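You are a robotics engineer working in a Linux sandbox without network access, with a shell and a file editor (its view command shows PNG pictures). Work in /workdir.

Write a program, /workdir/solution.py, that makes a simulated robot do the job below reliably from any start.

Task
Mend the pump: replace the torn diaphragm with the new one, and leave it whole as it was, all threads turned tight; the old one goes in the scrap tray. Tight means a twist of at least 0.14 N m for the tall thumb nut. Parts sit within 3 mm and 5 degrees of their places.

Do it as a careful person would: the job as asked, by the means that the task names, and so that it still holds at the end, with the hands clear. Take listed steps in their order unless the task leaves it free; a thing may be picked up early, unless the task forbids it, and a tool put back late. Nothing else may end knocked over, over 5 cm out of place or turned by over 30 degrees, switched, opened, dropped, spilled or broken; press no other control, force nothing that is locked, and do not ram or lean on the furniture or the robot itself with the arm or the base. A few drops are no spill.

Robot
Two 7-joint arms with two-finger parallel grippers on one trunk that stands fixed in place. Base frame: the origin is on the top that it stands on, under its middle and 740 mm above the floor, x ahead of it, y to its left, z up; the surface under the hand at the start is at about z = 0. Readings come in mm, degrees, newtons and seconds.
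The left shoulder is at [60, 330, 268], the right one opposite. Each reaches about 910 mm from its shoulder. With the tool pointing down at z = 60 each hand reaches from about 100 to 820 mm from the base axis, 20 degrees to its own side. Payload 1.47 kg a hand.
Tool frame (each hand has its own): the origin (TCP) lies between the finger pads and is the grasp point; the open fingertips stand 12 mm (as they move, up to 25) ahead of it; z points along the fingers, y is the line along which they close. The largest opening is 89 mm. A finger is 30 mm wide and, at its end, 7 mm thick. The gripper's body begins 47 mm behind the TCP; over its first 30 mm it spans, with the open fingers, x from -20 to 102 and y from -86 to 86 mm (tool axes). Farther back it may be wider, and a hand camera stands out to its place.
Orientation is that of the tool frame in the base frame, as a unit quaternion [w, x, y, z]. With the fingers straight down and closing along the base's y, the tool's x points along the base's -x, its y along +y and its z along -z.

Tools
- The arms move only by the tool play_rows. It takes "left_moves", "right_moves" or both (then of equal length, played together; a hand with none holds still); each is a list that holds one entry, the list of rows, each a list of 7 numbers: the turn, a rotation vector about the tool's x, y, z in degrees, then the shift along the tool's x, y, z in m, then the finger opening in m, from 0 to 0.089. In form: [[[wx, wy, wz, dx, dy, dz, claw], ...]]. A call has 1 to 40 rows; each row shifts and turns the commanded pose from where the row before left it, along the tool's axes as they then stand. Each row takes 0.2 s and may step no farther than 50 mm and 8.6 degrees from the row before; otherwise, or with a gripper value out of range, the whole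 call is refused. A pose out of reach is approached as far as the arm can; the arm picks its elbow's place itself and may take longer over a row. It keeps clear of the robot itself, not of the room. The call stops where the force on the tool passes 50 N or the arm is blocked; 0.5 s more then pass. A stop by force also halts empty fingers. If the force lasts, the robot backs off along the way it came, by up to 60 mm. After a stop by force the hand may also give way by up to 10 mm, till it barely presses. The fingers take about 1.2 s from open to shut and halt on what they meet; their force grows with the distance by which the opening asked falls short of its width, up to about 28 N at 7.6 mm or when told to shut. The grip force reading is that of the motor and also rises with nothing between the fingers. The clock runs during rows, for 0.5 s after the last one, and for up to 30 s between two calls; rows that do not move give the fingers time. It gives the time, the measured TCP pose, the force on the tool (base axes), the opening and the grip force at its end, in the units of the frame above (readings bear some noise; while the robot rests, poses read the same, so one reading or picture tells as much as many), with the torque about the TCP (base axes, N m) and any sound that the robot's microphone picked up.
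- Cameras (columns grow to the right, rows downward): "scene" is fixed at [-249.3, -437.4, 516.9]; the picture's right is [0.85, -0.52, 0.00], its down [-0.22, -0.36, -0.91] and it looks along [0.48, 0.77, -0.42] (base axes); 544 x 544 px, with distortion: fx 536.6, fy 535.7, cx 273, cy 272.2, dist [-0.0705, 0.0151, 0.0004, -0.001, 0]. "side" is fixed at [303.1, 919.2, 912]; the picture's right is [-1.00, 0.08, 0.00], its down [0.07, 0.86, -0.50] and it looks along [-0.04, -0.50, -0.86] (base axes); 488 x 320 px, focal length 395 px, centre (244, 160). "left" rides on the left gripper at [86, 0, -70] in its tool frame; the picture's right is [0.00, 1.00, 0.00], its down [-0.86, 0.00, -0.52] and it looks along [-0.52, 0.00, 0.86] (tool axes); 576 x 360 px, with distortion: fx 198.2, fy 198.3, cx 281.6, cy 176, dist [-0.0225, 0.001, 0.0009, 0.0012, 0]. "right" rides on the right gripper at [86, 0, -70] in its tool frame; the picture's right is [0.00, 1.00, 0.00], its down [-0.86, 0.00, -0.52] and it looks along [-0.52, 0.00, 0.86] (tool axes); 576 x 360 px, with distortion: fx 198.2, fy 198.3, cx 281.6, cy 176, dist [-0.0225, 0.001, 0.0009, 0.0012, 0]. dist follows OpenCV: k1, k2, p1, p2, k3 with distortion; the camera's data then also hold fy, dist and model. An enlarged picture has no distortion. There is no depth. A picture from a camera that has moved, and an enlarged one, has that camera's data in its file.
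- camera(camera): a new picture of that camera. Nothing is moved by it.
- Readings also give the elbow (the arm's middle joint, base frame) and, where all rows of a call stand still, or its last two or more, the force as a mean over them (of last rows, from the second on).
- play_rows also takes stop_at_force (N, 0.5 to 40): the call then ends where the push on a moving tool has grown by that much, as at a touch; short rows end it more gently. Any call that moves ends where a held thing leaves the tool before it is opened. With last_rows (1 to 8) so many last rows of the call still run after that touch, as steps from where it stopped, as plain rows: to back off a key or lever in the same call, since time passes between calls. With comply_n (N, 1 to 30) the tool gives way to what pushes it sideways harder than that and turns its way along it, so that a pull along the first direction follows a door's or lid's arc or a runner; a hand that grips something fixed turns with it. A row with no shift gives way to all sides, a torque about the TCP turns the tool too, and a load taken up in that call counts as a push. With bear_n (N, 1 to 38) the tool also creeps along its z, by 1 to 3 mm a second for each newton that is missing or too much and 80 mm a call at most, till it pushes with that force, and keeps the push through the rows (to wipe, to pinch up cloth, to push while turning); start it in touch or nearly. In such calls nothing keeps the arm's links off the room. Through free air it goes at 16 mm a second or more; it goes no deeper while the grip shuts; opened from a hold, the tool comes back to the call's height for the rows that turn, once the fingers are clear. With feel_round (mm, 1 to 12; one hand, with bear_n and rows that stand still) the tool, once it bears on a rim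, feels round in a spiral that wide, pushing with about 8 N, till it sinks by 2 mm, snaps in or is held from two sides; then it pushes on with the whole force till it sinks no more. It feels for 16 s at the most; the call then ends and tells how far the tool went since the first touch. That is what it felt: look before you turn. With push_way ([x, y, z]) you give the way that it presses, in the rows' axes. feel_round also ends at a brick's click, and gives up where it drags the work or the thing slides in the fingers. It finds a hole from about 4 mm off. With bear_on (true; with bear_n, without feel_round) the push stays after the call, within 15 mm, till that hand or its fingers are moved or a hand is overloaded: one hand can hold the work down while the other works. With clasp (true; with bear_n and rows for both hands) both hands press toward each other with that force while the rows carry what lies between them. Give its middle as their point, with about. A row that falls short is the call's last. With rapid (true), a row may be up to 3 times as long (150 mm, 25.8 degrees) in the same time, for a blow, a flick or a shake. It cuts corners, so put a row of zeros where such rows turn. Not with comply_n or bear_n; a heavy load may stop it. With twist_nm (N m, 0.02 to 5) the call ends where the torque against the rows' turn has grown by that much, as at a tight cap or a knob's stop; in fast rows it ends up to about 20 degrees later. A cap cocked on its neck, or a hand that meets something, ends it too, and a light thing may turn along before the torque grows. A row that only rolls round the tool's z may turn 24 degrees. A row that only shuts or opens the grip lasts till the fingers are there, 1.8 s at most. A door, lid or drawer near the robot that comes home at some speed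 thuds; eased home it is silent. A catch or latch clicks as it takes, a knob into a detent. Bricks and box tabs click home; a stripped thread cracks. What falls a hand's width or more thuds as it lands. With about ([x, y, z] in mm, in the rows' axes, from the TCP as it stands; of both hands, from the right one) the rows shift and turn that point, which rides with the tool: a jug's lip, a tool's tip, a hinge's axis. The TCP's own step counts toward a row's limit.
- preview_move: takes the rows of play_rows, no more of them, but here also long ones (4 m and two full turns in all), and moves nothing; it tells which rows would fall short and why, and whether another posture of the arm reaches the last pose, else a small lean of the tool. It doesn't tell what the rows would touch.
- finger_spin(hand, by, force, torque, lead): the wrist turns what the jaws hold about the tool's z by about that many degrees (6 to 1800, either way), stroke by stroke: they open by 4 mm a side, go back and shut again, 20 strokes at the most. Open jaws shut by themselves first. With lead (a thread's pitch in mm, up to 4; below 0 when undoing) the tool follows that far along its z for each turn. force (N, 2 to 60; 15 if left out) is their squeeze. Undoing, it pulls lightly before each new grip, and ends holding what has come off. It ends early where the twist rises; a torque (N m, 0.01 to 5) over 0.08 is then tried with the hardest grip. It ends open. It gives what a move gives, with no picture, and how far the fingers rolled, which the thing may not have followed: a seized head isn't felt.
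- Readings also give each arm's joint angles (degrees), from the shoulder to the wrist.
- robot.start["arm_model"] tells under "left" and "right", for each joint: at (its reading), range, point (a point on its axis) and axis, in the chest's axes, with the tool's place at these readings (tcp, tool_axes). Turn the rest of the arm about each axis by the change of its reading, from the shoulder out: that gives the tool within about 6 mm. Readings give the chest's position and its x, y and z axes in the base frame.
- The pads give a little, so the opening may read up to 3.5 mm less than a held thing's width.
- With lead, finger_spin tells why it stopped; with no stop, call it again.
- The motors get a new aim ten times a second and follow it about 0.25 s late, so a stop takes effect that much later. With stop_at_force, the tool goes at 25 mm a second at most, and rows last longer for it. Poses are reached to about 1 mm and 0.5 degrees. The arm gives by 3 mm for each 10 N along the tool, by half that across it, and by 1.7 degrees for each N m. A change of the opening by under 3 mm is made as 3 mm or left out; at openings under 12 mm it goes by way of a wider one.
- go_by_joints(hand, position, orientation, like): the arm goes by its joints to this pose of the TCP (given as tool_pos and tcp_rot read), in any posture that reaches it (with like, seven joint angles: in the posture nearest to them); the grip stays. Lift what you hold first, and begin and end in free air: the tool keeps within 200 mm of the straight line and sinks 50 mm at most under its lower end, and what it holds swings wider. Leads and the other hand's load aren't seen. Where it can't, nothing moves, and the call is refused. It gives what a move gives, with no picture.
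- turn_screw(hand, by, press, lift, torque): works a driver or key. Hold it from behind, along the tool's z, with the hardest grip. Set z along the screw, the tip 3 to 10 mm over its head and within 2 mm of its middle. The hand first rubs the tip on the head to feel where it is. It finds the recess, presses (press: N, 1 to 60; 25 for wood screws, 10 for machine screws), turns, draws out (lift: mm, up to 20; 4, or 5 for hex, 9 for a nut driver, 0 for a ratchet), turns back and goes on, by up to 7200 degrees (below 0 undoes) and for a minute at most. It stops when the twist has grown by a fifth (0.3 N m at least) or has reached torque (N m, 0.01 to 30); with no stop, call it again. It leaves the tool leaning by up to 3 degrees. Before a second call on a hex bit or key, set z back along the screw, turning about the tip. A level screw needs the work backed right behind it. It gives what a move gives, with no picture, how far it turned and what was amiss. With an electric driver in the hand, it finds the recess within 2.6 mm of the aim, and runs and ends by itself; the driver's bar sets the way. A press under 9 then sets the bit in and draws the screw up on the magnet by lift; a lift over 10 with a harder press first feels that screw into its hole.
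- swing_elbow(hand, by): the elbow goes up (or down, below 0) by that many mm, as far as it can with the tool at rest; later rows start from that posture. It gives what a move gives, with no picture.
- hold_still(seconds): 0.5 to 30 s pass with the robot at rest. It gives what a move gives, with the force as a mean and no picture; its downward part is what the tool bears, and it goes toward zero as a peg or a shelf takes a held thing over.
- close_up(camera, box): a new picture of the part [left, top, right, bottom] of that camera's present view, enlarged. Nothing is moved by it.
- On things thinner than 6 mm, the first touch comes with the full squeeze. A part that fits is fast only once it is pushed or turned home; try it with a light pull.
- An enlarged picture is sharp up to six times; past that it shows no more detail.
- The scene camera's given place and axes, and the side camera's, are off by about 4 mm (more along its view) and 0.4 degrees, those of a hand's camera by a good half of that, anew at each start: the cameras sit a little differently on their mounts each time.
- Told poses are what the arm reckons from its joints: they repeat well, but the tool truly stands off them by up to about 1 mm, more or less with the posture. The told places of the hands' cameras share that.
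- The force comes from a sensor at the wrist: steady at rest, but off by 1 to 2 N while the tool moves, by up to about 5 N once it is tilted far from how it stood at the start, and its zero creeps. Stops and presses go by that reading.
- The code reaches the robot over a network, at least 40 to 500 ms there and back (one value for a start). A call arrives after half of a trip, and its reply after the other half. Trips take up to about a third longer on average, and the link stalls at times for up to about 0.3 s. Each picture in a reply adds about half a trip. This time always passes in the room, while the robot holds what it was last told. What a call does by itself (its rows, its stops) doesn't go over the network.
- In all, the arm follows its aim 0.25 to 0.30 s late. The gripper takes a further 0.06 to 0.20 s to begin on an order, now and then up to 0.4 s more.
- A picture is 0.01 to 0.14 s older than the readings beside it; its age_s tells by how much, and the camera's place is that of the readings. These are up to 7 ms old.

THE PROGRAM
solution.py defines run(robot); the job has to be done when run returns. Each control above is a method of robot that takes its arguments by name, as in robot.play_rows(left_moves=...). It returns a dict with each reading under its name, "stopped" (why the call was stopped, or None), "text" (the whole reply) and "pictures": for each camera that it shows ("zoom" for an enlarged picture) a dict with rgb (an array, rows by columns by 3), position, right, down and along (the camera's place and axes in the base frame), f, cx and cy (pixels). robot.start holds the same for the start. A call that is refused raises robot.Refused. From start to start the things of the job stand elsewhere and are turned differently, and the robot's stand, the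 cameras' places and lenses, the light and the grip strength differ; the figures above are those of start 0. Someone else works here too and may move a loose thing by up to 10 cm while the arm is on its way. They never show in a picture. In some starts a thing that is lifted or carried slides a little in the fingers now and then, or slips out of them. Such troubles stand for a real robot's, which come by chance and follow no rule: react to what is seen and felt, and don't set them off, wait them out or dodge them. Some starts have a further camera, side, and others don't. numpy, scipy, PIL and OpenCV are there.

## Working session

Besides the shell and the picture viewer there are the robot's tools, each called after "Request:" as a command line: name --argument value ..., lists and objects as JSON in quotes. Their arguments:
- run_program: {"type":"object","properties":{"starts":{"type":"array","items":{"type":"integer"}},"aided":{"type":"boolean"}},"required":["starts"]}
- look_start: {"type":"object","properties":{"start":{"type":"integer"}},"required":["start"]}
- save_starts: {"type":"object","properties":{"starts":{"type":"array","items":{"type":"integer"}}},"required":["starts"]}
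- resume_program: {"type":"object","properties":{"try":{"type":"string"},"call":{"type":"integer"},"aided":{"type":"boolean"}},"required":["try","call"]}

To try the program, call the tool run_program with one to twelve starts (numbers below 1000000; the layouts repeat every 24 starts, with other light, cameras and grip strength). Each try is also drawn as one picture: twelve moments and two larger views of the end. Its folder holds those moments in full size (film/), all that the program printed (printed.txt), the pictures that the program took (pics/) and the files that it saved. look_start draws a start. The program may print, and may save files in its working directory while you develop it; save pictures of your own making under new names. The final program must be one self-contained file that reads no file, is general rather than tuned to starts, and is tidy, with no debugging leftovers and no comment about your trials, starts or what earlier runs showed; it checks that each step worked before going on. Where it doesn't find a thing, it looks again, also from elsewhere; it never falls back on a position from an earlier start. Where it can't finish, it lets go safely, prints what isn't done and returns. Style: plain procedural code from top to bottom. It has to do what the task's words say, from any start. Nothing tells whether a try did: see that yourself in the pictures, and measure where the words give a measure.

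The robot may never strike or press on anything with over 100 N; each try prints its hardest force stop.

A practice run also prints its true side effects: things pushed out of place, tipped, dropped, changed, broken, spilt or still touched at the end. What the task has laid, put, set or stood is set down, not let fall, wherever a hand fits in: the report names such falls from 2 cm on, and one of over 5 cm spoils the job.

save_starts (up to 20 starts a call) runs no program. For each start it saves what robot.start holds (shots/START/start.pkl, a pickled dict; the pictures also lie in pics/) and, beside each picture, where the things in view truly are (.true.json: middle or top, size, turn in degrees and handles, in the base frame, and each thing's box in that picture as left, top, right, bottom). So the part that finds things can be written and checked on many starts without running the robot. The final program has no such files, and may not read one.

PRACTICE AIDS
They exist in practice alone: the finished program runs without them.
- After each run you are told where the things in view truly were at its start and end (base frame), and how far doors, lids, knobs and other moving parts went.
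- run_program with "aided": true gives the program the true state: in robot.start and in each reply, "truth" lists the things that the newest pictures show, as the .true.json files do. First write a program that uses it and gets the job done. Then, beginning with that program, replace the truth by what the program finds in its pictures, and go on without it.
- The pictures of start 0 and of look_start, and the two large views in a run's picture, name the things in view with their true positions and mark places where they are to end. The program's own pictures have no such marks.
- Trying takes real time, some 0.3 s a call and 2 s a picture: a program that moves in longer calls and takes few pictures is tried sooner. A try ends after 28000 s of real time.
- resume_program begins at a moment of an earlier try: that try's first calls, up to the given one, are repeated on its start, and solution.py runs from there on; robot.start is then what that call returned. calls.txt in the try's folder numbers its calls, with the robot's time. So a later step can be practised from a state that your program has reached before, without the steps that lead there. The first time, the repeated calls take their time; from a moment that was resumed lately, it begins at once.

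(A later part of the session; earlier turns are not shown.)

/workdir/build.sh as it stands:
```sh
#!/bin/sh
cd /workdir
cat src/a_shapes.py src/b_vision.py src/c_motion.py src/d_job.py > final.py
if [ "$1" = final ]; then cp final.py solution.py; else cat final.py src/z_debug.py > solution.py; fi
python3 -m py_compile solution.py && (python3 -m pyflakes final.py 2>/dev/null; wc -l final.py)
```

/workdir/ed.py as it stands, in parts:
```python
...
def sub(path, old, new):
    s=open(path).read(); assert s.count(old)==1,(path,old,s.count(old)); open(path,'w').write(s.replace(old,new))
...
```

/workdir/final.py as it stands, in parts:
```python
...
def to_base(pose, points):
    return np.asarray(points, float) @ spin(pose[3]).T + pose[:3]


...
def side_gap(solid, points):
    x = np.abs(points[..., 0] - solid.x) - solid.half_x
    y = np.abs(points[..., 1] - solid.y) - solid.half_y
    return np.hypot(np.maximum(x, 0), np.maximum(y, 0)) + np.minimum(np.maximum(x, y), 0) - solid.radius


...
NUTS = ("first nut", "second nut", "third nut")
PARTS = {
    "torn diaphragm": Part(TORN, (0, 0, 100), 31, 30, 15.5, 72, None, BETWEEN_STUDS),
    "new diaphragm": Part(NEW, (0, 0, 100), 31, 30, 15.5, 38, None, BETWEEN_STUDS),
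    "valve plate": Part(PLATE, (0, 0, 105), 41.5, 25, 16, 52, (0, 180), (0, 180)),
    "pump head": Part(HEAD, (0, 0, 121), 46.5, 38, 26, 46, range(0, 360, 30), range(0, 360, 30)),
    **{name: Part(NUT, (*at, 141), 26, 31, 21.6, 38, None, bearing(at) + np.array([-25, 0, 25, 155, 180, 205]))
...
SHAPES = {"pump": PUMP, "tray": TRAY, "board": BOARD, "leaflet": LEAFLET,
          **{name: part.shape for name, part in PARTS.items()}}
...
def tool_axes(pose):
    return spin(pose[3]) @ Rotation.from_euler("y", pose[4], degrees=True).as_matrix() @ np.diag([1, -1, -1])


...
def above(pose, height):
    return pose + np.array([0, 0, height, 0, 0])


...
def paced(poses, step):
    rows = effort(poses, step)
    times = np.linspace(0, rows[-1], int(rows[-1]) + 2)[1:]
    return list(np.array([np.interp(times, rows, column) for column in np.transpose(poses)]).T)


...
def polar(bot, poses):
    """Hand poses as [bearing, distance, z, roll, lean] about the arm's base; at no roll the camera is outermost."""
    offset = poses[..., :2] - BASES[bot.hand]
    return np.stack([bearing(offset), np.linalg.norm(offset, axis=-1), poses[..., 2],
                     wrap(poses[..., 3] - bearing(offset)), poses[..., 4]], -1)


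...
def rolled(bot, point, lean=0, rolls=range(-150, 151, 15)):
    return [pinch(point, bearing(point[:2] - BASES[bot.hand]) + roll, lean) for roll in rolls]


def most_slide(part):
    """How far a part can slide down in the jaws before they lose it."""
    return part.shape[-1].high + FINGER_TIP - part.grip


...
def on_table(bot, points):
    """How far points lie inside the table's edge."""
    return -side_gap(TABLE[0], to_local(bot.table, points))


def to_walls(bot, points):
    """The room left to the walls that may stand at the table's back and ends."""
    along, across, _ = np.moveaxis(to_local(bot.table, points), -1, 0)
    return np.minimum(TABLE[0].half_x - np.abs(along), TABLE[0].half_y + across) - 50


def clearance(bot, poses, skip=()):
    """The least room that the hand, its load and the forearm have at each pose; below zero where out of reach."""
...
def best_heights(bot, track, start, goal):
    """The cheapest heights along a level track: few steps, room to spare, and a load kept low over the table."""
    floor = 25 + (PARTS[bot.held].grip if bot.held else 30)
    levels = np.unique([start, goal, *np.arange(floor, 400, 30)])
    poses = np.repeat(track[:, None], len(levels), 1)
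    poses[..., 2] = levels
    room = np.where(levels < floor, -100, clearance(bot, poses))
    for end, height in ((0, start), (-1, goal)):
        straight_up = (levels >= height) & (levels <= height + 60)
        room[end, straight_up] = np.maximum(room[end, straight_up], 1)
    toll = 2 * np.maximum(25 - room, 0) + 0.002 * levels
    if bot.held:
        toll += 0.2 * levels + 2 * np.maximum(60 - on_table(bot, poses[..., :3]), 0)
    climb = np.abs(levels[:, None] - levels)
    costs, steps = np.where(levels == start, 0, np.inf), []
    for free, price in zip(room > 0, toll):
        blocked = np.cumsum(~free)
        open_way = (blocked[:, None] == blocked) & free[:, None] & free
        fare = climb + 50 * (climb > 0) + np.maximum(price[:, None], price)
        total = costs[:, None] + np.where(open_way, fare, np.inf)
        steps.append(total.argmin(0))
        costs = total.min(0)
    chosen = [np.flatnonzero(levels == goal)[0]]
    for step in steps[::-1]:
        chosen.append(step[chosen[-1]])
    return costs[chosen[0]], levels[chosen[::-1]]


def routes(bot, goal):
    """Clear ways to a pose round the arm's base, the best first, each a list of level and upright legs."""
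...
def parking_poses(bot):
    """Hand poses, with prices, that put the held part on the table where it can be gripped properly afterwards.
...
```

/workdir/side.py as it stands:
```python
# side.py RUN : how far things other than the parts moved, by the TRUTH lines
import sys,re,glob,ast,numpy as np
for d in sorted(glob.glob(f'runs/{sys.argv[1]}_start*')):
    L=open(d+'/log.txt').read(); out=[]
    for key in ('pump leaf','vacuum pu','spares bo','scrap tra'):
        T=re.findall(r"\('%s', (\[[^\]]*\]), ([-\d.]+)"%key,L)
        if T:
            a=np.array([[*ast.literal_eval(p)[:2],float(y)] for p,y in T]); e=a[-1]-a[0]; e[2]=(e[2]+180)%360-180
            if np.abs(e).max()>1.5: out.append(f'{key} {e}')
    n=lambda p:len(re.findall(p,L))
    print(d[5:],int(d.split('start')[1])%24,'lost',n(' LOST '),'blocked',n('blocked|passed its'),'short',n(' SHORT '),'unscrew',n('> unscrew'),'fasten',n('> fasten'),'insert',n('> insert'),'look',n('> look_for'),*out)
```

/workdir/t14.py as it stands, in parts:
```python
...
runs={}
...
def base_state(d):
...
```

Request:
run_program --starts '[3195,3214,3192,3196,3198,3200,3203,3205]' --aided true

```text
start 3195: the program ran to its end; ended at 1237 s after 649 calls; force stops 0; side effects: none; picture: runs/038_start3195/film.png
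truly, at the start (base frame, mm): vacuum pump middle [196.0, 204.0, 78.0], turned -177.0 degrees; new diaphragm middle [-137.0, 106.0, 25.0], turned -118.0 degrees; valve plate middle [136.0, 201.0, 119.0], turned -177.0 degrees; pump head middle [129.0, 201.0, 139.0], turned -177.0 degrees; tall thumb nut middle [138.0, 162.0, 154.0], turned -177.0 degrees; tall thumb nut middle [171.0, 219.0, 154.0], turned -177.0 degrees; tall thumb nut middle [100.0, 216.0, 154.0], turned -177.0 degrees; scrap top [429.0, 645.0, 4.0], turned -122.0 degrees; pump leaflet middle [428.0, 41.0, 133.0], turned -139.0 degrees
truly, at the end (base frame, mm): vacuum pump middle [195.0, 203.0, 78.0], turned -177.0 degrees; new diaphragm middle [136.0, 200.0, 107.0], turned -38.0 degrees; valve plate middle [136.0, 201.0, 119.0], turned -178.0 degrees; pump head middle [128.0, 200.0, 139.0], turned -178.0 degrees; tall thumb nut middle [137.0, 162.0, 154.0], turned -130.0 degrees; tall thumb nut middle [170.0, 219.0, 154.0], turned -141.0 degrees; tall thumb nut middle [99.0, 215.0, 154.0], turned 111.0 degrees; torn diaphragm middle [427.0, 644.0, 11.0], turned -79.0 degrees; scrap top [429.0, 645.0, 4.0], turned -122.0 degrees; spares board middle [-137.0, 106.0, 9.0], turned -117.0 degrees; pump leaflet middle [428.0, 41.0, 133.0], turned -139.0 degrees
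The pump is mended and the torn diaphragm lies in the scrap tray.

start 3214: the program ran to its end; ended at 1556 s after 662 calls; force stops 0; side effects: none; picture: runs/038_start3214/film.png
truly, at the start (base frame, mm): vacuum pump middle [199.0, 248.0, 78.0], turned -137.0 degrees; new diaphragm middle [-135.0, 115.0, 25.0], turned -139.0 degrees; valve plate middle [155.0, 207.0, 119.0], turned -137.0 degrees; pump head middle [149.0, 202.0, 139.0], turned -137.0 degrees; tall thumb nut middle [181.0, 179.0, 154.0], turned -137.0 degrees; tall thumb nut middle [169.0, 243.0, 154.0], turned -137.0 degrees; tall thumb nut middle [118.0, 195.0, 154.0], turned -137.0 degrees; scrap top [368.0, 618.0, 4.0], turned -114.0 degrees; pump leaflet middle [429.0, 81.0, 133.0], turned -128.0 degrees; scrap tray middle [368.0, 618.0, 13.0], turned -114.0 degrees
truly, at the end (base frame, mm): vacuum pump middle [198.0, 248.0, 78.0], turned -137.0 degrees; new diaphragm middle [155.0, 207.0, 107.0], turned -57.0 degrees; valve plate middle [154.0, 207.0, 119.0], turned -137.0 degrees; pump head middle [148.0, 202.0, 139.0], turned -137.0 degrees; tall thumb nut middle [181.0, 178.0, 154.0], turned 11.0 degrees; tall thumb nut middle [169.0, 243.0, 154.0], turned 100.0 degrees; tall thumb nut middle [117.0, 195.0, 154.0], turned 81.0 degrees; torn diaphragm middle [367.0, 622.0, 11.0], turned -46.0 degrees; scrap top [368.0, 618.0, 4.0], turned -114.0 degrees; pump leaflet middle [429.0, 81.0, 133.0], turned -128.0 degrees; spares board middle [-134.0, 115.0, 9.0], turned -139.0 degrees
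The pump is mended and the torn diaphragm lies in the scrap tray.

start 3192: the program ran to its end; ended at 1102 s after 618 calls; force stops 0; side effects: none; picture: runs/038_start3192/film.png
truly, at the start (base frame, mm): vacuum pump middle [319.0, 369.0, 78.0], turned 169.0 degrees; new diaphragm middle [-137.0, 89.0, 25.0], turned -129.0 degrees; valve plate middle [260.0, 380.0, 119.0], turned 169.0 degrees; pump head middle [253.0, 382.0, 139.0], turned 169.0 degrees; tall thumb nut middle [253.0, 342.0, 154.0], turned 169.0 degrees; tall thumb nut middle [298.0, 390.0, 154.0], turned 169.0 degrees; tall thumb nut middle [229.0, 403.0, 154.0], turned 169.0 degrees; scrap top [383.0, 601.0, 4.0], turned -113.0 degrees; pump leaflet middle [504.0, 170.0, 133.0], turned -138.0 degrees; scrap tray middle [383.0, 601.0, 13.0], turned -113.0 degrees
truly, at the end (base frame, mm): vacuum pump middle [316.0, 369.0, 78.0], turned 170.0 degrees; new diaphragm middle [257.0, 378.0, 107.0], turned 21.0 degrees; valve plate middle [257.0, 379.0, 119.0], turned 171.0 degrees; pump head middle [249.0, 380.0, 139.0], turned 170.0 degrees; tall thumb nut middle [250.0, 341.0, 154.0], turned -25.0 degrees; tall thumb nut middle [295.0, 389.0, 154.0], turned -26.0 degrees; tall thumb nut middle [225.0, 402.0, 154.0], turned -54.0 degrees; torn diaphragm middle [382.0, 602.0, 11.0], turned -171.0 degrees; scrap top [384.0, 601.0, 4.0], turned -113.0 degrees; pump leaflet middle [504.0, 170.0, 133.0], turned -138.0 degrees; scrap tray middle [384.0, 601.0, 13.0], turned -113.0 degrees
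The pump is mended and the torn diaphragm lies in the scrap tray.

start 3196: the program ran to its end; ended at 1222 s after 606 calls; force stops 0; side effects: none; picture: runs/038_start3196/film.png
truly, at the start (base frame, mm): vacuum pump middle [312.0, 360.0, 78.0], turned -84.0 degrees; new diaphragm middle [-132.0, 125.0, 25.0], turned -141.0 degrees; valve plate middle [318.0, 300.0, 119.0], turned -84.0 degrees; pump head middle [319.0, 293.0, 139.0], turned -84.0 degrees; tall thumb nut middle [357.0, 304.0, 154.0], turned -84.0 degrees; tall thumb nut middle [298.0, 333.0, 154.0], turned -84.0 degrees; tall thumb nut middle [306.0, 263.0, 154.0], turned -84.0 degrees; scrap top [434.0, 587.0, 4.0], turned -141.0 degrees; pump leaflet middle [501.0, 154.0, 133.0], turned -147.0 degrees; scrap tray middle [434.0, 587.0, 13.0], turned -141.0 degrees
truly, at the end (base frame, mm): vacuum pump middle [312.0, 360.0, 78.0], turned -84.0 degrees; new diaphragm middle [318.0, 300.0, 107.0], turned -37.0 degrees; valve plate middle [318.0, 300.0, 119.0], turned -83.0 degrees; pump head middle [319.0, 292.0, 139.0], turned -84.0 degrees; tall thumb nut middle [357.0, 305.0, 154.0], turned 77.0 degrees; tall thumb nut middle [298.0, 334.0, 154.0], turned 48.0 degrees; tall thumb nut middle [306.0, 264.0, 154.0], turned 160.0 degrees; torn diaphragm middle [434.0, 589.0, 11.0], turned -39.0 degrees; scrap top [434.0, 587.0, 4.0], turned -141.0 degrees; pump leaflet middle [501.0, 154.0, 133.0], turned -147.0 degrees
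The pump is mended and the torn diaphragm lies in the scrap tray.

start 3198: the program ran to its end; ended at 1090 s after 636 calls; force stops 0; side effects: none; picture: runs/038_start3198/film.png
truly, at the start (base frame, mm): vacuum pump middle [183.0, 165.0, 78.0], turned -107.0 degrees; new diaphragm middle [-127.0, 102.0, 25.0], turned -119.0 degrees; valve plate middle [166.0, 108.0, 119.0], turned -107.0 degrees; pump head middle [163.0, 101.0, 139.0], turned -107.0 degrees; tall thumb nut middle [203.0, 96.0, 154.0], turned -107.0 degrees; tall thumb nut middle [160.0, 146.0, 154.0], turned -107.0 degrees; tall thumb nut middle [139.0, 79.0, 154.0], turned -107.0 degrees; scrap top [385.0, 624.0, 4.0], turned -169.0 degrees; pump leaflet middle [447.0, 71.0, 133.0], turned -143.0 degrees; scrap tray middle [385.0, 624.0, 13.0], turned -169.0 degrees
truly, at the end (base frame, mm): vacuum pump middle [183.0, 165.0, 78.0], turned -107.0 degrees; new diaphragm middle [165.0, 107.0, 107.0], turned -45.0 degrees; valve plate middle [165.0, 107.0, 119.0], turned -107.0 degrees; pump head middle [163.0, 101.0, 139.0], turned -107.0 degrees; tall thumb nut middle [203.0, 96.0, 154.0], turned 112.0 degrees; tall thumb nut middle [160.0, 146.0, 154.0], turned 84.0 degrees; tall thumb nut middle [139.0, 78.0, 154.0], turned 6.0 degrees; torn diaphragm middle [385.0, 625.0, 11.0], turned -3.0 degrees; scrap top [386.0, 624.0, 4.0], turned -169.0 degrees; pump leaflet middle [447.0, 71.0, 133.0], turned -143.0 degrees; spares board middle [-127.0, 102.0, 9.0], turned -119.0 degrees
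The pump is mended and the torn diaphragm lies in the scrap tray.

start 3200: the program ran to its end; ended at 1468 s after 914 calls; force stops 0; side effects: dp torn on the floor; picture: runs/038_start3200/film.png
truly, at the start (base frame, mm): vacuum pump middle [132.0, 121.0, 78.0], turned -128.0 degrees; new diaphragm middle [-179.0, 63.0, 25.0], turned -143.0 degrees; valve plate middle [95.0, 74.0, 119.0], turned -128.0 degrees; pump head middle [90.0, 68.0, 139.0], turned -128.0 degrees; tall thumb nut middle [125.0, 50.0, 154.0], turned -128.0 degrees; tall thumb nut middle [104.0, 112.0, 154.0], turned -128.0 degrees; tall thumb nut middle [60.0, 57.0, 154.0], turned -128.0 degrees; scrap top [301.0, 567.0, 4.0], turned -152.0 degrees; pump leaflet middle [472.0, 106.0, 133.0], turned -120.0 degrees; scrap tray middle [301.0, 567.0, 13.0], turned -152.0 degrees
truly, at the end (base frame, mm): vacuum pump middle [132.0, 121.0, 78.0], turned -128.0 degrees; new diaphragm middle [95.0, 73.0, 107.0], turned -72.0 degrees; valve plate middle [95.0, 74.0, 119.0], turned -128.0 degrees; pump head middle [90.0, 67.0, 139.0], turned -128.0 degrees; tall thumb nut middle [126.0, 50.0, 154.0], turned 49.0 degrees; tall thumb nut middle [104.0, 112.0, 154.0], turned -1.0 degrees; tall thumb nut middle [61.0, 56.0, 154.0], turned -140.0 degrees; torn diaphragm middle [-37.0, 1353.0, -733.0], turned 124.0 degrees; scrap top [301.0, 567.0, 4.0], turned -152.0 degrees; spares board middle [-179.0, 63.0, 9.0], turned -143.0 degrees
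Stopped: the torn diaphragm isn't found. Not done: scrap the torn diaphragm

start 3203: the program ran to its end; ended at 1313 s after 639 calls; force stops 0; side effects: none; picture: runs/038_start3203/film.png
truly, at the start (base frame, mm): vacuum pump middle [259.0, 190.0, 78.0], turned -140.0 degrees; new diaphragm middle [-108.0, 113.0, 25.0], turned -152.0 degrees; valve plate middle [213.0, 151.0, 119.0], turned -140.0 degrees; pump head middle [207.0, 146.0, 139.0], turned -140.0 degrees; tall thumb nut middle [238.0, 121.0, 154.0], turned -140.0 degrees; tall thumb nut middle [229.0, 186.0, 154.0], turned -140.0 degrees; tall thumb nut middle [175.0, 141.0, 154.0], turned -140.0 degrees; scrap top [474.0, 606.0, 4.0], turned -128.0 degrees; pump leaflet middle [456.0, 86.0, 133.0], turned -126.0 degrees; scrap tray middle [474.0, 606.0, 13.0], turned -128.0 degrees
truly, at the end (base frame, mm): vacuum pump middle [259.0, 190.0, 78.0], turned -140.0 degrees; valve plate middle [213.0, 151.0, 119.0], turned -139.0 degrees; pump head middle [207.0, 147.0, 139.0], turned -140.0 degrees; tall thumb nut middle [237.0, 121.0, 154.0], turned -6.0 degrees; tall thumb nut middle [229.0, 187.0, 154.0], turned 20.0 degrees; tall thumb nut middle [175.0, 141.0, 154.0], turned 42.0 degrees; torn diaphragm middle [475.0, 607.0, 11.0], turned -55.0 degrees; scrap top [475.0, 606.0, 4.0], turned -128.0 degrees; pump leaflet middle [456.0, 86.0, 133.0], turned -126.0 degrees; spares board middle [-108.0, 113.0, 9.0], turned -152.0 degrees
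The pump is mended and the torn diaphragm lies in the scrap tray.

start 3205: the program ran to its end; ended at 1188 s after 638 calls; force stops 0; side effects: none; picture: runs/038_start3205/film.png
truly, at the start (base frame, mm): vacuum pump middle [252.0, 364.0, 78.0], turned -72.0 degrees; new diaphragm middle [-133.0, 162.0, 25.0], turned -133.0 degrees; valve plate middle [271.0, 306.0, 119.0], turned -72.0 degrees; pump head middle [273.0, 299.0, 139.0], turned -72.0 degrees; tall thumb nut middle [308.0, 318.0, 154.0], turned -72.0 degrees; tall thumb nut middle [244.0, 335.0, 154.0], turned -72.0 degrees; tall thumb nut middle [265.0, 268.0, 154.0], turned -72.0 degrees; scrap top [446.0, 627.0, 4.0], turned -116.0 degrees; pump leaflet middle [466.0, 80.0, 133.0], turned -120.0 degrees; scrap tray middle [446.0, 627.0, 13.0], turned -116.0 degrees
truly, at the end (base frame, mm): vacuum pump middle [253.0, 363.0, 78.0], turned -73.0 degrees; new diaphragm middle [271.0, 307.0, 107.0], turned 0.0 degrees; valve plate middle [271.0, 305.0, 119.0], turned -73.0 degrees; pump head middle [273.0, 298.0, 139.0], turned -73.0 degrees; tall thumb nut middle [308.0, 318.0, 154.0], turned 88.0 degrees; tall thumb nut middle [244.0, 335.0, 154.0], turned 70.0 degrees; tall thumb nut middle [266.0, 267.0, 154.0], turned 102.0 degrees; torn diaphragm middle [445.0, 629.0, 11.0], turned -36.0 degrees; scrap top [446.0, 628.0, 4.0], turned -116.0 degrees; pump leaflet middle [466.0, 80.0, 133.0], turned -120.0 degrees
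The pump is mended and the torn diaphragm lies in the scrap tray.
```

```bash
cd /workdir && ./build.sh final && for d in runs/038_*; do echo $d; grep -h "PROBE\|LOST\|HEARD" $d/log.txt | cut -c1-220; done; python3 side.py 038 | head -30; grep -n "scrap torn" -A40 runs/038_start3200/log.txt | cut -c1-220 | head -60; grep "new diap" runs/038_start3203/log.txt | tail -4 | cut -c1-260
```

```text
1564 final.py
runs/038_start3192
1020.1  PROBE first nut grasp 0.1 7:14 5:11 3:19 1:13 0:29 -2:26 -2:21 -3:18 -3:16 -3:11 -3:12 -3:7 -3:2 -3:10 -3:18 -3:21 -3:17
1059.7  PROBE second nut grasp 0.1 19:5 16:11 13:9 11:7 8:15 6:14 4:17 2:19 1:21 -1:27 -1:13 -2:17 -2:16 -2:0 -2:12 -2:1 -2:3
1098.8  PROBE third nut grasp 0.0 27:2 24:-2 21:4 18:-2 15:3 13:7 11:8 9:20 7:13 5:20 3:20 1:12 0:17 0:23 0:14 0:11 0:12
runs/038_start3195
1158.7  PROBE first nut grasp 0.0 12:6 10:8 8:9 6:12 4:21 2:17 0:18 -2:20 -2:26 -2:13 -3:21 -3:15 -3:8 -3:7 -3:2 -3:11 -3:14
1195.4  PROBE second nut grasp 0.0 15:11 12:4 10:16 8:19 6:17 4:14 2:19 0:26 -1:21 -1:22 -1:22 -1:11 -1:12 -1:10 -1:6 -1:10 -1:14
1233.2  PROBE third nut grasp 0.1 9:15 7:14 5:23 3:23 2:27 1:17 1:19 1:16 1:9 0:11 0:5 0:8 0:4 0:17 0:25 0:25 -1:21
runs/038_start3196
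1111.9  PROBE first nut grasp 0.1 16:-2 14:7 12:12 10:10 8:18 5:21 3:20 1:16 -1:9 -2:14 -2:9 -2:11 -2:18 -2:14 -2:1 -2:9 -2:-1
1164.6  PROBE second nut grasp 0.0 21:4 18:6 15:8 13:12 11:9 9:15 7:11 5:16 3:24 1:17 -1:30 -1:27 -1:21 -1:11 -2:13 -2:1 -2:7
1217.8  PROBE third nut grasp 0.0 16:8 13:9 11:17 9:19 7:14 5:22 3:16 1:13 0:29 0:20 0:19 0:16 0:13 0:5 0:-1 0:7 0:19
runs/038_start3198
1008.8  PROBE first nut grasp 0.0 18:6 15:7 13:-1 10:12 8:16 6:12 4:7 2:11 0:25 -1:26 -1:22 -1:5 -2:19 -2:12 -2:12 -2:-1 -2:1
1047.5  PROBE second nut grasp 0.1 13:10 11:4 8:18 6:10 4:14 2:28 0:25 -2:21 -2:27 -2:13 -2:20 -2:15 -2:2 -2:11 -2:-5 -2:14 -3:12
1086.4  PROBE third nut grasp 0.1 21:3 18:3 15:9 13:9 11:13 8:12 6:21 4:25 3:25 1:19 0:16 0:21 0:22 -1:7 -1:13 -1:-3 -1:-4
runs/038_start3200
 511.2      LOST torn diaphragm [310.2 325.9  89.8]
 715.2      LOST valve plate [444.3 450.3  72. ]
 796.5      HEARD heard: thud, thud, thud
1378.3  PROBE first nut grasp 0.0 4:12 4:19 2:17 0:23 0:22 -1:11 -1:3 -1:6 -1:9 -1:6 -1:-4 -1:7 -1:11 -1:20 -1:18 -1:17 -2:16
1420.6  PROBE second nut grasp 0.0 20:-2 18:0 15:9 12:9 10:9 8:16 6:11 4:23 2:20 0:27 -1:27 -1:24 -2:22 -2:13 -2:15 -2:11 -2:0
1464.1  PROBE third nut grasp 0.0 28:-1 25:0 22:0 19:0 17:8 15:8 13:8 11:17 9:7 7:16 5:18 3:23 1:16 0:20 0:11 0:22 0:11
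runs/038_start3203
1193.0  PROBE first nut grasp 0.1 24:0 21:2 18:-3 15:10 12:6 10:8 8:16 6:11 4:14 2:23 0:10 -1:19 -1:8 -2:18 -2:19 -2:12 -2:14
1251.3  PROBE second nut grasp 0.0 8:20 6:13 4:26 3:28 1:18 -1:17 -1:10 -2:19 -2:8 -2:6 -2:6 -2:9 -2:-3 -2:13 -2:19 -2:17 -3:16
1308.0  PROBE third nut grasp 0.0 28:-3 25:-2 22:2 19:-6 16:8 14:11 12:8 10:15 8:5 6:17 4:24 2:23 0:20 0:10 0:12 0:2 0:17
runs/038_start3205
1088.5  PROBE first nut grasp 0.1 12:13 10:10 8:24 6:27 4:29 3:12 2:21 2:10 2:23 2:17 2:14 2:10 2:9 2:14 2:23 2:30 1:28
1135.4  PROBE second nut grasp 0.0 27:-1 24:1 22:0 19:1 17:3 15:8 13:13 11:14 9:10 7:13 5:18 3:20 1:26 0:20 0:20 -1:16 -1:16
1184.0  PROBE third nut grasp 0.1 12:11 10:16 8:17 6:24 4:13 2:27 0:25 0:17 -1:16 -1:16 -1:13 -1:10 -1:5 -1:6 -1:4 -1:18 -1:19
runs/038_start3214
1456.1  PROBE first nut grasp 0.0 8:10 6:13 4:26 2:24 0:23 -1:27 -1:27 -1:10 -1:13 -2:13 -2:6 -2:9 -2:4 -2:15 -2:19 -2:27 -2:14
1504.0  PROBE second nut grasp 0.1 20:8 16:-3 14:10 11:9 9:22 6:19 4:25 2:12 0:20 -2:17 -2:28 -2:15 -2:18 -2:16 -3:2 -3:11 -3:7
1552.4  PROBE third nut grasp 0.0 12:5 9:18 8:23 6:14 4:28 2:20 0:24 0:21 0:18 0:12 0:15 0:12 0:7 0:8 -1:16 -1:18 -1:26
038_start3192 0 lost 0 blocked 0 short 0 unscrew 3 fasten 3 insert 6 look 3 vacuum pu [-3.  0.  1.]
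038_start3195 3 lost 0 blocked 0 short 0 unscrew 3 fasten 3 insert 6 look 3
038_start3196 4 lost 0 blocked 0 short 1 unscrew 3 fasten 3 insert 6 look 3
038_start3198 6 lost 0 blocked 0 short 0 unscrew 3 fasten 3 insert 6 look 3
038_start3200 8 lost 2 blocked 0 short 0 unscrew 3 fasten 3 insert 6 look 6
038_start3203 11 lost 0 blocked 0 short 0 unscrew 3 fasten 3 insert 6 look 3
038_start3205 13 lost 0 blocked 0 short 0 unscrew 3 fasten 3 insert 6 look 5
038_start3214 22 lost 0 blocked 0 short 0 unscrew 3 fasten 3 insert 6 look 3
162: 484.2  > scrap torn diaphragm
163- 484.2    > pick_up torn diaphragm
164- 493.1      approach <(6, 5)> 70 [0. 0. 0. 0. 0. 0.] False -> [ 95.2   73.37 131.48 379.95   0.  ] 
165- 495.3      STRAIGHT 22 -> [ 78. -43.   3. 157.   2.  66. 100.]
166- 495.3      pic call 256 at [ 95.5  73.4 201.5] roll 102 elb -13 TRUTH [('torn diap', [95.0, 74.0, 107.0], -128.0, 0)]
167- 495.3      refine [ 95.2   73.37   0.48 231.95] -> ([ 95.12  73.45   0.52 231.86], 0.90) 
168- 499.8      lower [ 95.12  73.45 131.52 379.86   0.  ] 5 -> 131.40 
169- 503.4    pick_up -> True 
170- 511.2      LOST torn diaphragm [310.2 325.9  89.8]
171- 511.2      STOP ft hand): the held thing left the tool; the commanded pose is now the measured  [310.2 325.9  89.8] F [ 0.6 -0.3 -0.2] T 0.0 w 0.0
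172- 512.6      STRAIGHT -25 -> [  0. -32.   1. 171.   1.  41. 103.]
173- 514.5    approach 55 <(756,)> -> None cpu2.0
174- 514.5    > look_for torn diaphragm
175- 517.6      approach -> [317.15 286.51 180.   100.     0.  ] 
176- 517.6      pic call 271 at [317.8 286.2 180.6] roll 110 elb -18 TRUTH [('torn diap', [307.0, 325.0, 27.0], -38.0, 0)]
177- 517.6      locate [310.2 325.9   0.    0. ] 110 0 -> ([305.57 322.86   0.17   0.  ], 0.30) 
178- 521.9      approach -> [270.2 325.9 180.    0.    0. ] 
179- 521.9      pic call 274 at [270.7 325.3 180.4] roll 1 elb 101
180- 521.9      locate [310.2 325.9   0.    0. ] 180 0 -> ([301.53 326.85   0.41   0.  ], 0.25) 
181- 526.3      approach -> [317.15 365.29 180.   260.     0.  ] 
182- 526.3      pic call 277 at [317.9 364.5 180.5] roll -108 elb 213
183- 526.3      locate [310.2 325.9   0.    0. ] 250 0 -> ([306.68 326.04   0.1    0.  ], 0.27) 
184- 530.6        STRAIGHT -46 -> [  -5.  -42.   -2.  160.   -2.   61. -106.]
185- 533.3      approach -> [ 310.2   325.9   390.   -110.94    0.  ] 
186- 533.3      pic call 283 at [309.8 326.8 389.8] roll -110 elb 3
187- 533.3      locate [310.2 325.9   0.    0. ] 120 0 -> ([304.51 328.72  -0.13   0.  ], 0.25) 
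188- 536.1      approach -> [ 310.2   125.9   390.   -149.21    0.  ] 
189- 536.1      pic call 286 at [309.6 126.9 391.2] roll -110 elb -53
190- 536.1      locate [310.2 125.9   0.    0. ] 120 0 -> ([244.11  62.04  -0.     0.  ], 0.17) 
191- 542.2      approach -> [310.2  525.9  390.   -71.94   0.  ] 
192- 542.2      pic call 292 at [309.9 526.7 389.3] roll -110 elb 117
193- 542.2      locate [310.2 525.9   0.    0. ] 120 0 -> ([203.24 645.23  -0.     0.  ], 0.20) 
194- 545.2        STRAIGHT -30 -> [ -36.  -29.   -1.  118.   -1.   92. -109.]
195- 547.5      approach -> [ 389.99  326.99  390.   -110.52    0.  ] 
196- 547.5      pic call 297 at [389.4 326.3 390.2] roll -110 elb -44
197- 547.5      locate [510.2 325.9   0.    0. ] 120 0 -> ([501.88 296.4    0.05   0.  ], 0.15) 
198- 552.7        STRAIGHT 22 -> [  38.  -38.   -0.  123.   -0.   95. -110.]
199- 555.2      approach -> [ 110.2   125.9   390.   -186.18    0.  ] 
200- 555.2      pic call 304 at [110.  125.7 389.5] roll -110 elb -77
201- 555.2      locate [110.2 125.9   0.    0. ] 120 0 -> ([ 95.7  242.64  -0.01   0.  ], 0.14) 
202- 564.0      approach -> [110.2  525.9  390.   -34.37   0.  ] 
--
449:1173.0  > scrap torn diaphragm
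450-1173.0    > look_for torn diaphragm
451-1178.8        STRAIGHT -20 -> [ 44. -46.   1. 162.   0.  64.   0.]
452-1181.5      approach -> [270.2 325.9 180.    0.    0. ] 
453-1181.5      pic call 639 at [270.9 326.  179.6] roll 1 elb 57 TRUTH [('tall thum', [61.0, 56.0, 154.0], -140.0, 0)]
454-1181.5      locate [310.2 325.9   0.    0. ] 110 0 -> ([356.99 412.88  -0.     0.  ], 0.18) 
455-1185.9      approach -> [317.15 286.51 180.   100.     0.  ] 
456-1185.9      pic call 642 at [317.7 285.4 179.3] roll 110 elb -57
457-1185.9      locate [310.2 325.9   0.    0. ] 180 0 -> ([207.63 297.27  -0.01   0.  ], 0.18) 
458-1193.3      approach -> [317.15 365.29 180.   260.     0.  ] 
459-1193.3      pic call 645 at [318.  364.4 178.9] roll -108 elb 146
460-1193.3      locate [310.2 325.9   0.    0. ] 250 0 -> ([135.75 385.61  -0.03   0.  ], 0.15) 
461-1196.5        STRAIGHT -35 -> [  -5.  -41.   -2.  160.   -2.   62. -106.]
462-1199.2      approach -> [ 310.2   325.9   390.   -110.94    0.  ] 
463-1199.2      pic call 650 at [310.  326.1 389.9] roll -110 elb 1
464-1199.2      locate [310.2 325.9   0.    0. ] 120 0 -> ([426.61 268.85  -0.01   0.  ], 0.15) 
465-1202.0      approach -> [ 310.2   125.9   390.   -149.21    0.  ] 
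466-1202.0      pic call 653 at [311.7 126.1 389.9] roll -110 elb -49
 576.1    > pick_up new diaphragm
 617.6      pic call 284 at [212.2 149.  203.6] roll -0 elb 94 TRUTH [('new diaph', [212.0, 149.0, 179.0], -81.0, 0)]
 643.5      pic call 298 at [298.2 498.8  96.6] roll 75 elb 3 TRUTH [('new diaph', [212.0, 150.0, 107.0], -81.0, 0)]
 853.8      pic call 391 at [216.6  18.2  80.7] roll -42 elb -2 TRUTH [('new diaph', [212.0, 151.0, 107.0], -81.0, 0), ('tall thum', [238.0, 121.0, 154.0], -4.0, 0)]
```

View /workdir/runs/038_start3200/film.png

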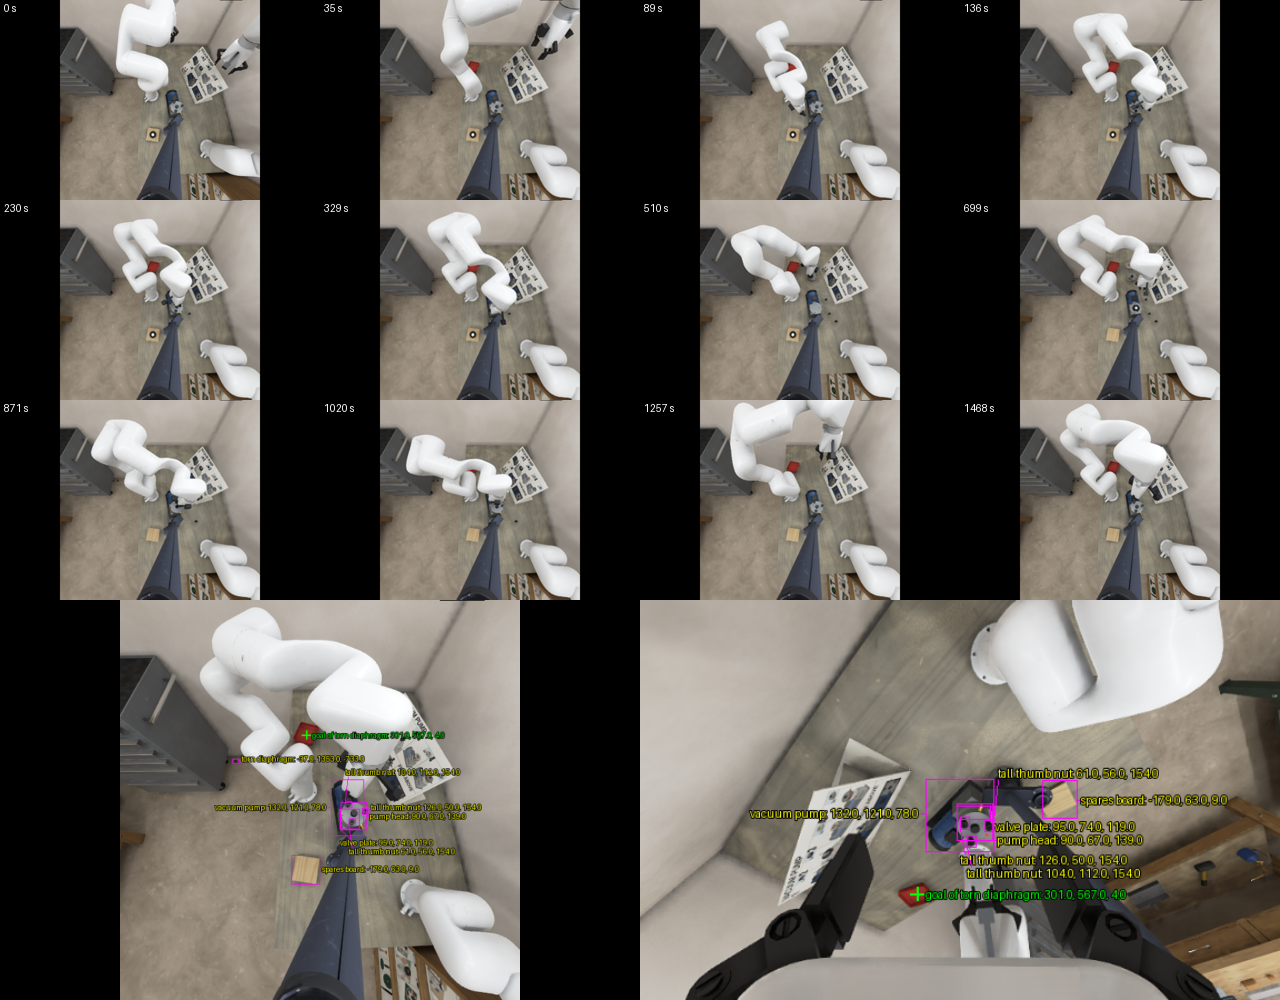

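```bash
cd /workdir && cat t16.py; sed -n 1,60p t14.py; grep -n "LOST" runs/0{29,31,34,35,36,38}_*/log.txt | cut -c1-140
```

```text
exec(open('t14.py').read().rsplit('if __name'+'__',1)[0])
def trip(bot,name,a,b):
    bot.held=name; bot.held_yaw=0
    bot.aim=a[:3],tool_axes(a); bot.reply[bot.hand+'_joint angles']=[0]*7
    R=routes(bot,b)
    if not R: return 'none'
    P=np.array([p for leg in R[0] for p in [*paced(leg,10),leg[-1]]]); e=on_table(bot,P[:,:3]); r=polar(bot,P)[:,1]
    return f'edge {e.min():4.0f} rmin {r.min():3.0f} zmax {P[:,2].max():3.0f} n {len(P):3d}'
for L,d in sorted(runs.items()):
    if L not in (5,7,15,16,21,2,0,9,10): continue
    bot=base_state(d); out=[]
    for n in (*NUTS,'pump head','valve plate'):
        bot.held=n; src=bot.at[n].copy(); bot.fitted.pop(n)
        g,p=parking_poses(bot)
        room=np.minimum(clearance(bot,g),clearance(bot,above(g,30))); c=p+3*np.maximum(25-room,0)+0.3*np.abs(polar(bot,g)[:,3]); c[room<=0]=np.inf
        b=g[c.argmin()]
        if n not in NUTS: out.append(trip(bot,n,rolled(bot,np.array([*src[:2],163+most_slide(PARTS[n])+PARTS[n].grip]),0,[0])[0],above(b,30)))
        bot.at[n]=np.array([*b[:2],0,0])
    n='torn diaphragm'; bot.fitted.pop(n); bot.held=n
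    out.append(trip(bot,n,rolled(bot,np.array([*src[:2],202.]),0,[0])[0],rolled(bot,bot.at['tray'][:3]+[0,0,90],0,[0])[0]))
    print(L,' | '.join(out))
exec(open('mapv.py').read().rsplit('if __name'+'__',1)[0])
from PIL import Image
runs={}
for d in sorted(glob.glob('runs/02[578]_start*')): runs[int(d.split('start')[1])%24]=d
def base_state(d):
    f=f'dev/st_{os.path.basename(d)}.pkl'
    M=pickle.load(open(d+'/meta.pkl','rb'))
    m=[m for m in M if m['by']=='check_pump'][0]
    bot=SimpleNamespace(views=views_of(d,12),at=dict(m['at']),fitted=dict(m['fitted']),parked=[],tilt={},held=None,tips=False,held_well=True,held_lean=0,held_yaw=0,opening=30)
    if os.path.exists(f): bot.table=pickle.load(open(f,'rb'))
    else:
        bot.table=find_table(bot); bot.table[3]+=180*(to_local(bot.table,bot.at['tray'][:3])[1]<0); pickle.dump(bot.table,open(f,'wb'))
    bot.hand,far=sorted(BASES,key=lambda h:np.linalg.norm(BASES[h]-bot.at['pump'][:2]))
    S=pickle.load(open(f'shots/{int(d.split("start")[1])%24}/start.pkl','rb'))
    p=np.array(S[far+'_tool_pos'][:2])-BASES[far]
    bot.reply={far+'_tool_pos':[*(BASES[far]+150*p/np.linalg.norm(p)),540]}
    return bot
if __name__=='__main__':
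    ims=[]
    for L,d in sorted(runs.items()):
        bot=base_state(d); out=[]
        for n in (*NUTS,'pump head','valve plate'):
            bot.held=n; bot.fitted.pop(n)
            g,p=parking_poses(bot)
            room=np.minimum(clearance(bot,g),clearance(bot,above(g,30))); c=p+3*np.maximum(25-room,0); c[room<=0]=np.inf
            b=g[c.argmin()]; bot.at[n]=np.array([*b[:2],0,0]); out.append(polar(bot,b)[:2].round().astype(int).tolist()+[int(c.min())])
        print(L,bot.hand,'pump',polar(bot,np.append(bot.at['pump'],0))[:2].round(),out)
        im=draw(bot,None,str(L)); ims.append(cv2.resize(im,None,fx=0.55,fy=0.55,interpolation=cv2.INTER_AREA))
    Image.fromarray(np.vstack([np.hstack(ims[i:i+4]) for i in range(0,24,4)])).save('pics/map.png')
runs/029_start2501/log.txt:217: 636.6        LOST valve plate [ -82.3 -652.9  113.4]
runs/029_start2501/log.txt:233: 660.5        LOST valve plate [ 258.1 -413.9  125.8]
runs/029_start2511/log.txt:137: 422.7        LOST pump head [  98.3 -657.8   77.4]
runs/029_start2511/log.txt:156: 459.4      LOST valve plate [163.8 -81.2 214.4]
runs/029_start2522/log.txt:138: 455.9        LOST pump head [111.5 614.   77.8]
runs/029_start2525/log.txt:241: 819.0        LOST pump head [  82.3 -598.2  110.9]
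runs/031_start2551/log.txt:227: 590.1        LOST valve plate [ 220.7 -233.3   73.1]
runs/031_start2565/log.txt:148: 531.8        LOST pump head [ 222.2 -164.5  252. ]
runs/034_start3129/log.txt:154: 437.9        LOST valve plate [335.5 402.4  70.6]
runs/034_start3129/log.txt:277: 577.5      LOST valve plate [323.6 393.1  71.6]
runs/036_start3189/log.txt:175: 602.3      LOST torn diaphragm [ 290.4 -218.6  193.8]
runs/038_start3200/log.txt:170: 511.2      LOST torn diaphragm [310.2 325.9  89.8]
runs/038_start3200/log.txt:283: 715.2      LOST valve plate [444.3 450.3  72. ]
```

```bash
cd /workdir && cp final.py dev/final_before.py && python3 - <<'E'
exec(open('/workdir/ed.py').read())
sub(C, '''def to_walls(bot, points):''', '''def on_bare_table(bot, points):
    """How far points lie inside the table's edge and clear of the parts that have been put down on it."""
    loose = [name for name in PARTS if name not in bot.fitted and name != bot.held]
    rims = [side_gap(SHAPES[name][0], points - bot.at[name][:3]) for name in loose]
    return np.min([on_table(bot, points), *rims], 0)


def to_walls(bot, points):''')
sub(C, "2 * np.maximum(60 - on_table(bot, poses[..., :3]), 0)", "2 * np.maximum(60 - on_bare_table(bot, poses[..., :3]), 0)")
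sub(C, "a load kept low over the table.", "a load kept low over bare table.")
E
sed -i 's/    rims = \[side_gap/    gaps = [side_gap/; s/on_table(bot, points), \*rims\]/on_table(bot, points), *gaps]/' src/c_motion.py
./build.sh final; head -5 mapv.py
cat > t17.py <<'E'
exec(open('t14.py').read().rsplit('if __name'+'__',1)[0])
import sys
if len(sys.argv)>1: 
    _b=on_bare_table; on_bare_table=on_table
else: _b=on_bare_table
def trip(bot,name,a,b):
    bot.held=name; bot.held_yaw=0
    bot.aim=a[:3],tool_axes(a); bot.reply[bot.hand+'_joint angles']=[0]*7
    R=routes(bot,b)
    if not R: return 'none'
    P=np.array([p for leg in R[0] for p in [*paced(leg,10),leg[-1]]]); e=_b(bot,P[:,:3])
    return f'{e.min():4.0f}/{(e<30).sum():2d}/{len(P):3d}/z{P[:,2].max():3.0f}'
def job(x):
    L,d=x
    bot=base_state(d); out=[]
    def over(n): return rolled(bot,np.array([*to_base(bot.at['pump'],PARTS[n].seat)[:2],163+most_slide(PARTS[n])+PARTS[n].grip]),0,[0])[0]
    for n in (*NUTS,'pump head','valve plate'):
        bot.held=n; bot.fitted.pop(n)
        g,p=parking_poses(bot)
        room=np.minimum(clearance(bot,g),clearance(bot,above(g,30))); c=p+3*np.maximum(25-room,0)+0.3*np.abs(polar(bot,g)[:,3]); c[room<=0]=np.inf
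        b=g[c.argmin()]
        if n not in NUTS[:2]: out.append(trip(bot,n,over(n),above(b,30)))
        bot.at[n]=np.array([*b[:2],0,0])
    n='torn diaphragm'; bot.fitted.pop(n); bot.held=n
    out.append(trip(bot,n,over(n),rolled(bot,bot.at['tray'][:3]+[0,0,90],0,[0])[0])); bot.at[n]=bot.at['tray']
    n='new diaphragm'
    out.append(trip(bot,n,rolled(bot,bot.at[n][:3]+[0,0,61],0,[0])[0],over(n)))
    return f'{L:2d} '+' | '.join(out)
from multiprocessing import Pool
with Pool(4) as p: print('\n'.join(p.map(job,sorted(runs.items()))))
E
nproc; (time python3 t17.py old > dev/t17_old.txt) 2>&1 | grep real; python3 t17.py > dev/t17_new.txt; paste -d'\n' dev/t17_old.txt dev/t17_new.txt
```

```text
1571 final.py
exec(open('pl.py').read())
def draw(bot, spots=None, title=''):
    S=0.5; W=(760,520)
    img=np.full((W[1]+40,W[0],3),255,np.uint8)
    P=lambda p:(int(W[0]/2-p[1]*S),int(W[1]/2-p[0]*S+20))
2
real	1m18.335s
 0   63/ 0/ 52/z213 |   57/ 0/ 48/z222 |   97/ 0/ 56/z214 |   -1/21/ 42/z202 |   40/ 0/ 78/z202
 0   63/ 0/ 52/z213 |   57/ 0/ 48/z222 |   97/ 0/ 56/z214 |   -1/21/ 42/z202 |   40/ 0/ 78/z202
 1   70/ 0/ 35/z213 |  153/ 0/ 69/z222 |   23/15/ 44/z214 |   43/ 0/ 73/z202 |   62/ 0/ 40/z202
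 1   70/ 0/ 35/z213 |  153/ 0/ 69/z222 |   58/ 0/ 56/z246 |   43/ 0/ 73/z202 |   62/ 0/ 40/z202
 2   22/ 5/ 56/z213 |   82/ 0/ 56/z222 |    4/25/ 61/z214 |   -4/18/ 74/z202 |   86/ 0/ 37/z202
 2   72/ 0/ 51/z213 |   82/ 0/ 56/z222 |   36/ 0/ 60/z214 |   -4/18/ 74/z202 |   86/ 0/ 37/z202
 3   21/ 5/ 47/z213 |  114/ 0/ 51/z222 |   86/ 0/ 49/z214 |  -15/27/ 82/z202 |   90/ 0/ 50/z202
 3   21/ 5/ 47/z213 |  114/ 0/ 51/z222 |   86/ 0/ 49/z214 |   82/ 0/ 80/z202 |   90/ 0/ 50/z202
 4   18/ 6/ 48/z213 |  135/ 0/ 53/z222 |   -3/13/ 70/z214 |    9/ 7/ 48/z202 |   85/ 0/ 73/z202
 4   18/ 6/ 48/z213 |  135/ 0/ 53/z222 |   46/ 0/ 65/z214 |   50/ 0/ 51/z202 |   85/ 0/ 73/z202
 5   -3/23/ 41/z213 |   12/ 7/ 92/z222 |  -43/39/105/z214 |   25/ 3/ 80/z202 |   84/ 0/ 31/z202
 5   59/ 0/ 47/z231 |   36/ 0/104/z252 |   36/ 0/111/z214 |   36/ 0/ 84/z202 |   84/ 0/ 31/z202
 6   31/ 0/ 47/z213 |   40/ 0/ 55/z222 |   16/ 7/ 56/z214 |    9/10/ 77/z202 |  118/ 0/ 49/z202
 6   31/ 0/ 47/z213 |   92/ 0/ 54/z222 |   16/ 7/ 56/z214 |   42/ 0/ 79/z202 |  118/ 0/ 49/z202
 7   35/ 0/ 39/z213 |   29/ 2/ 50/z222 |  110/ 0/ 78/z214 |   70/ 0/ 59/z202 |   -5/19/ 49/z202
 7   35/ 0/ 39/z213 |   29/ 2/ 50/z222 |  110/ 0/ 78/z214 |   70/ 0/ 59/z202 |   -5/19/ 49/z202
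 8   29/ 2/ 46/z231 |   35/ 0/ 47/z222 |    2/25/ 56/z214 |   -8/27/ 76/z202 |  108/ 0/ 52/z202
 8   61/ 0/ 42/z213 |   35/ 0/ 47/z222 |   58/ 0/ 46/z214 |   57/ 0/ 74/z202 |  108/ 0/ 52/z202
 9  125/ 0/ 50/z213 |   26/ 4/ 61/z222 |   86/ 0/ 46/z214 |  -24/30/ 62/z202 |   89/ 0/ 68/z202
 9  125/ 0/ 50/z213 |   68/ 0/ 61/z222 |   86/ 0/ 46/z214 |   32/ 0/ 63/z202 |   89/ 0/ 68/z202
10   71/ 0/ 38/z213 |  148/ 0/ 74/z222 |  152/ 0/ 51/z214 |   10/23/ 88/z202 |   78/ 0/ 38/z202
10   71/ 0/ 38/z213 |  148/ 0/ 74/z222 |  152/ 0/ 51/z214 |   10/23/ 88/z202 |   78/ 0/ 38/z202
11   21/ 4/ 39/z213 |  130/ 0/ 51/z222 |    3/21/ 53/z214 |   71/ 0/ 75/z202 |  123/ 0/ 52/z202
11   21/ 4/ 39/z213 |  130/ 0/ 51/z222 |   26/ 3/ 67/z246 |   71/ 0/ 75/z202 |  123/ 0/ 52/z202
12    8/ 7/ 49/z213 |  151/ 0/ 44/z222 |   10/ 6/ 48/z214 |   13/20/ 50/z202 |  -22/15/ 77/z202
12   28/ 3/ 52/z213 |  151/ 0/ 44/z222 |   10/ 6/ 48/z214 |   54/ 0/ 52/z202 |   18/ 7/ 74/z202
13   77/ 0/ 38/z213 |   28/ 2/ 49/z222 |   17/ 6/ 41/z214 |    2/33/ 55/z202 |   57/ 0/ 67/z202
13   77/ 0/ 38/z213 |   94/ 0/ 46/z222 |   54/ 0/ 43/z214 |    7/11/ 59/z202 |   57/ 0/ 67/z202
14   83/ 0/ 37/z213 |    8/21/ 55/z252 |   44/ 0/ 42/z214 |  109/ 0/ 85/z202 |  132/ 0/ 33/z202
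14   83/ 0/ 37/z213 |    8/21/ 55/z252 |   44/ 0/ 42/z214 |  109/ 0/ 85/z202 |  132/ 0/ 33/z202
15   52/ 0/ 28/z213 |   95/ 0/ 94/z222 |   16/ 6/ 46/z214 |   56/ 0/ 69/z202 |   12/ 6/ 46/z202
15   52/ 0/ 28/z213 |   95/ 0/ 94/z222 |   44/ 0/ 48/z214 |   56/ 0/ 69/z202 |   16/ 6/ 46/z202
16   -3/ 8/ 45/z213 |   95/ 0/ 87/z222 |  -16/14/100/z214 |   95/ 0/ 70/z202 |   18/ 6/ 43/z202
16   53/ 0/ 35/z213 |   95/ 0/ 87/z222 |   39/ 0/106/z214 |   95/ 0/ 70/z202 |   18/ 6/ 43/z202
17   55/ 0/ 47/z213 |   25/16/ 54/z222 |   78/ 0/ 49/z214 |   28/ 5/ 70/z202 |   84/ 0/ 59/z202
17   55/ 0/ 47/z213 |   25/16/ 54/z222 |   78/ 0/ 49/z214 |   51/ 0/ 71/z202 |   84/ 0/ 59/z202
18   95/ 0/ 36/z213 |   48/ 0/ 52/z222 |    6/ 6/ 58/z214 |   87/ 0/ 51/z202 |   77/ 0/ 72/z202
18   95/ 0/ 36/z213 |   48/ 0/ 52/z222 |   57/ 0/ 72/z246 |   87/ 0/ 51/z202 |   77/ 0/ 72/z202
19   -3/12/ 60/z213 |   96/ 0/ 51/z222 |   15/10/ 72/z214 |   -9/14/ 70/z202 |  111/ 0/ 58/z202
19   58/ 0/ 52/z231 |   96/ 0/ 51/z222 |   -1/ 7/ 72/z214 |   45/ 0/ 66/z202 |  111/ 0/ 58/z202
20  163/ 0/ 49/z231 |  129/ 0/ 51/z222 |   25/ 4/ 64/z214 |   16/ 6/ 50/z202 |   78/ 0/ 88/z236
20  163/ 0/ 49/z231 |  129/ 0/ 51/z222 |   44/ 0/ 64/z214 |   83/ 0/ 52/z202 |   78/ 0/ 88/z236
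21   63/ 0/ 29/z213 |  113/ 0/ 95/z222 |   36/ 0/ 44/z214 |  114/ 0/ 77/z202 |   -0/22/ 46/z202
21   63/ 0/ 29/z213 |  113/ 0/ 95/z222 |   58/ 0/ 54/z246 |  114/ 0/ 77/z202 |    4/19/ 46/z202
22   35/ 0/ 40/z213 |   85/ 0/ 53/z222 |   26/ 6/ 47/z214 |   60/ 0/ 67/z202 |  104/ 0/ 51/z202
22   66/ 0/ 44/z231 |   85/ 0/ 53/z222 |   26/ 6/ 47/z214 |   60/ 0/ 67/z202 |  104/ 0/ 51/z202
23   52/ 0/ 66/z213 |   53/ 0/ 50/z222 |   68/ 0/ 39/z214 |    8/ 7/ 50/z202 |  -13/13/ 81/z202
23   92/ 0/ 56/z231 |   53/ 0/ 50/z222 |   68/ 0/ 39/z214 |    8/ 7/ 50/z202 |   27/ 3/ 72/z202
```

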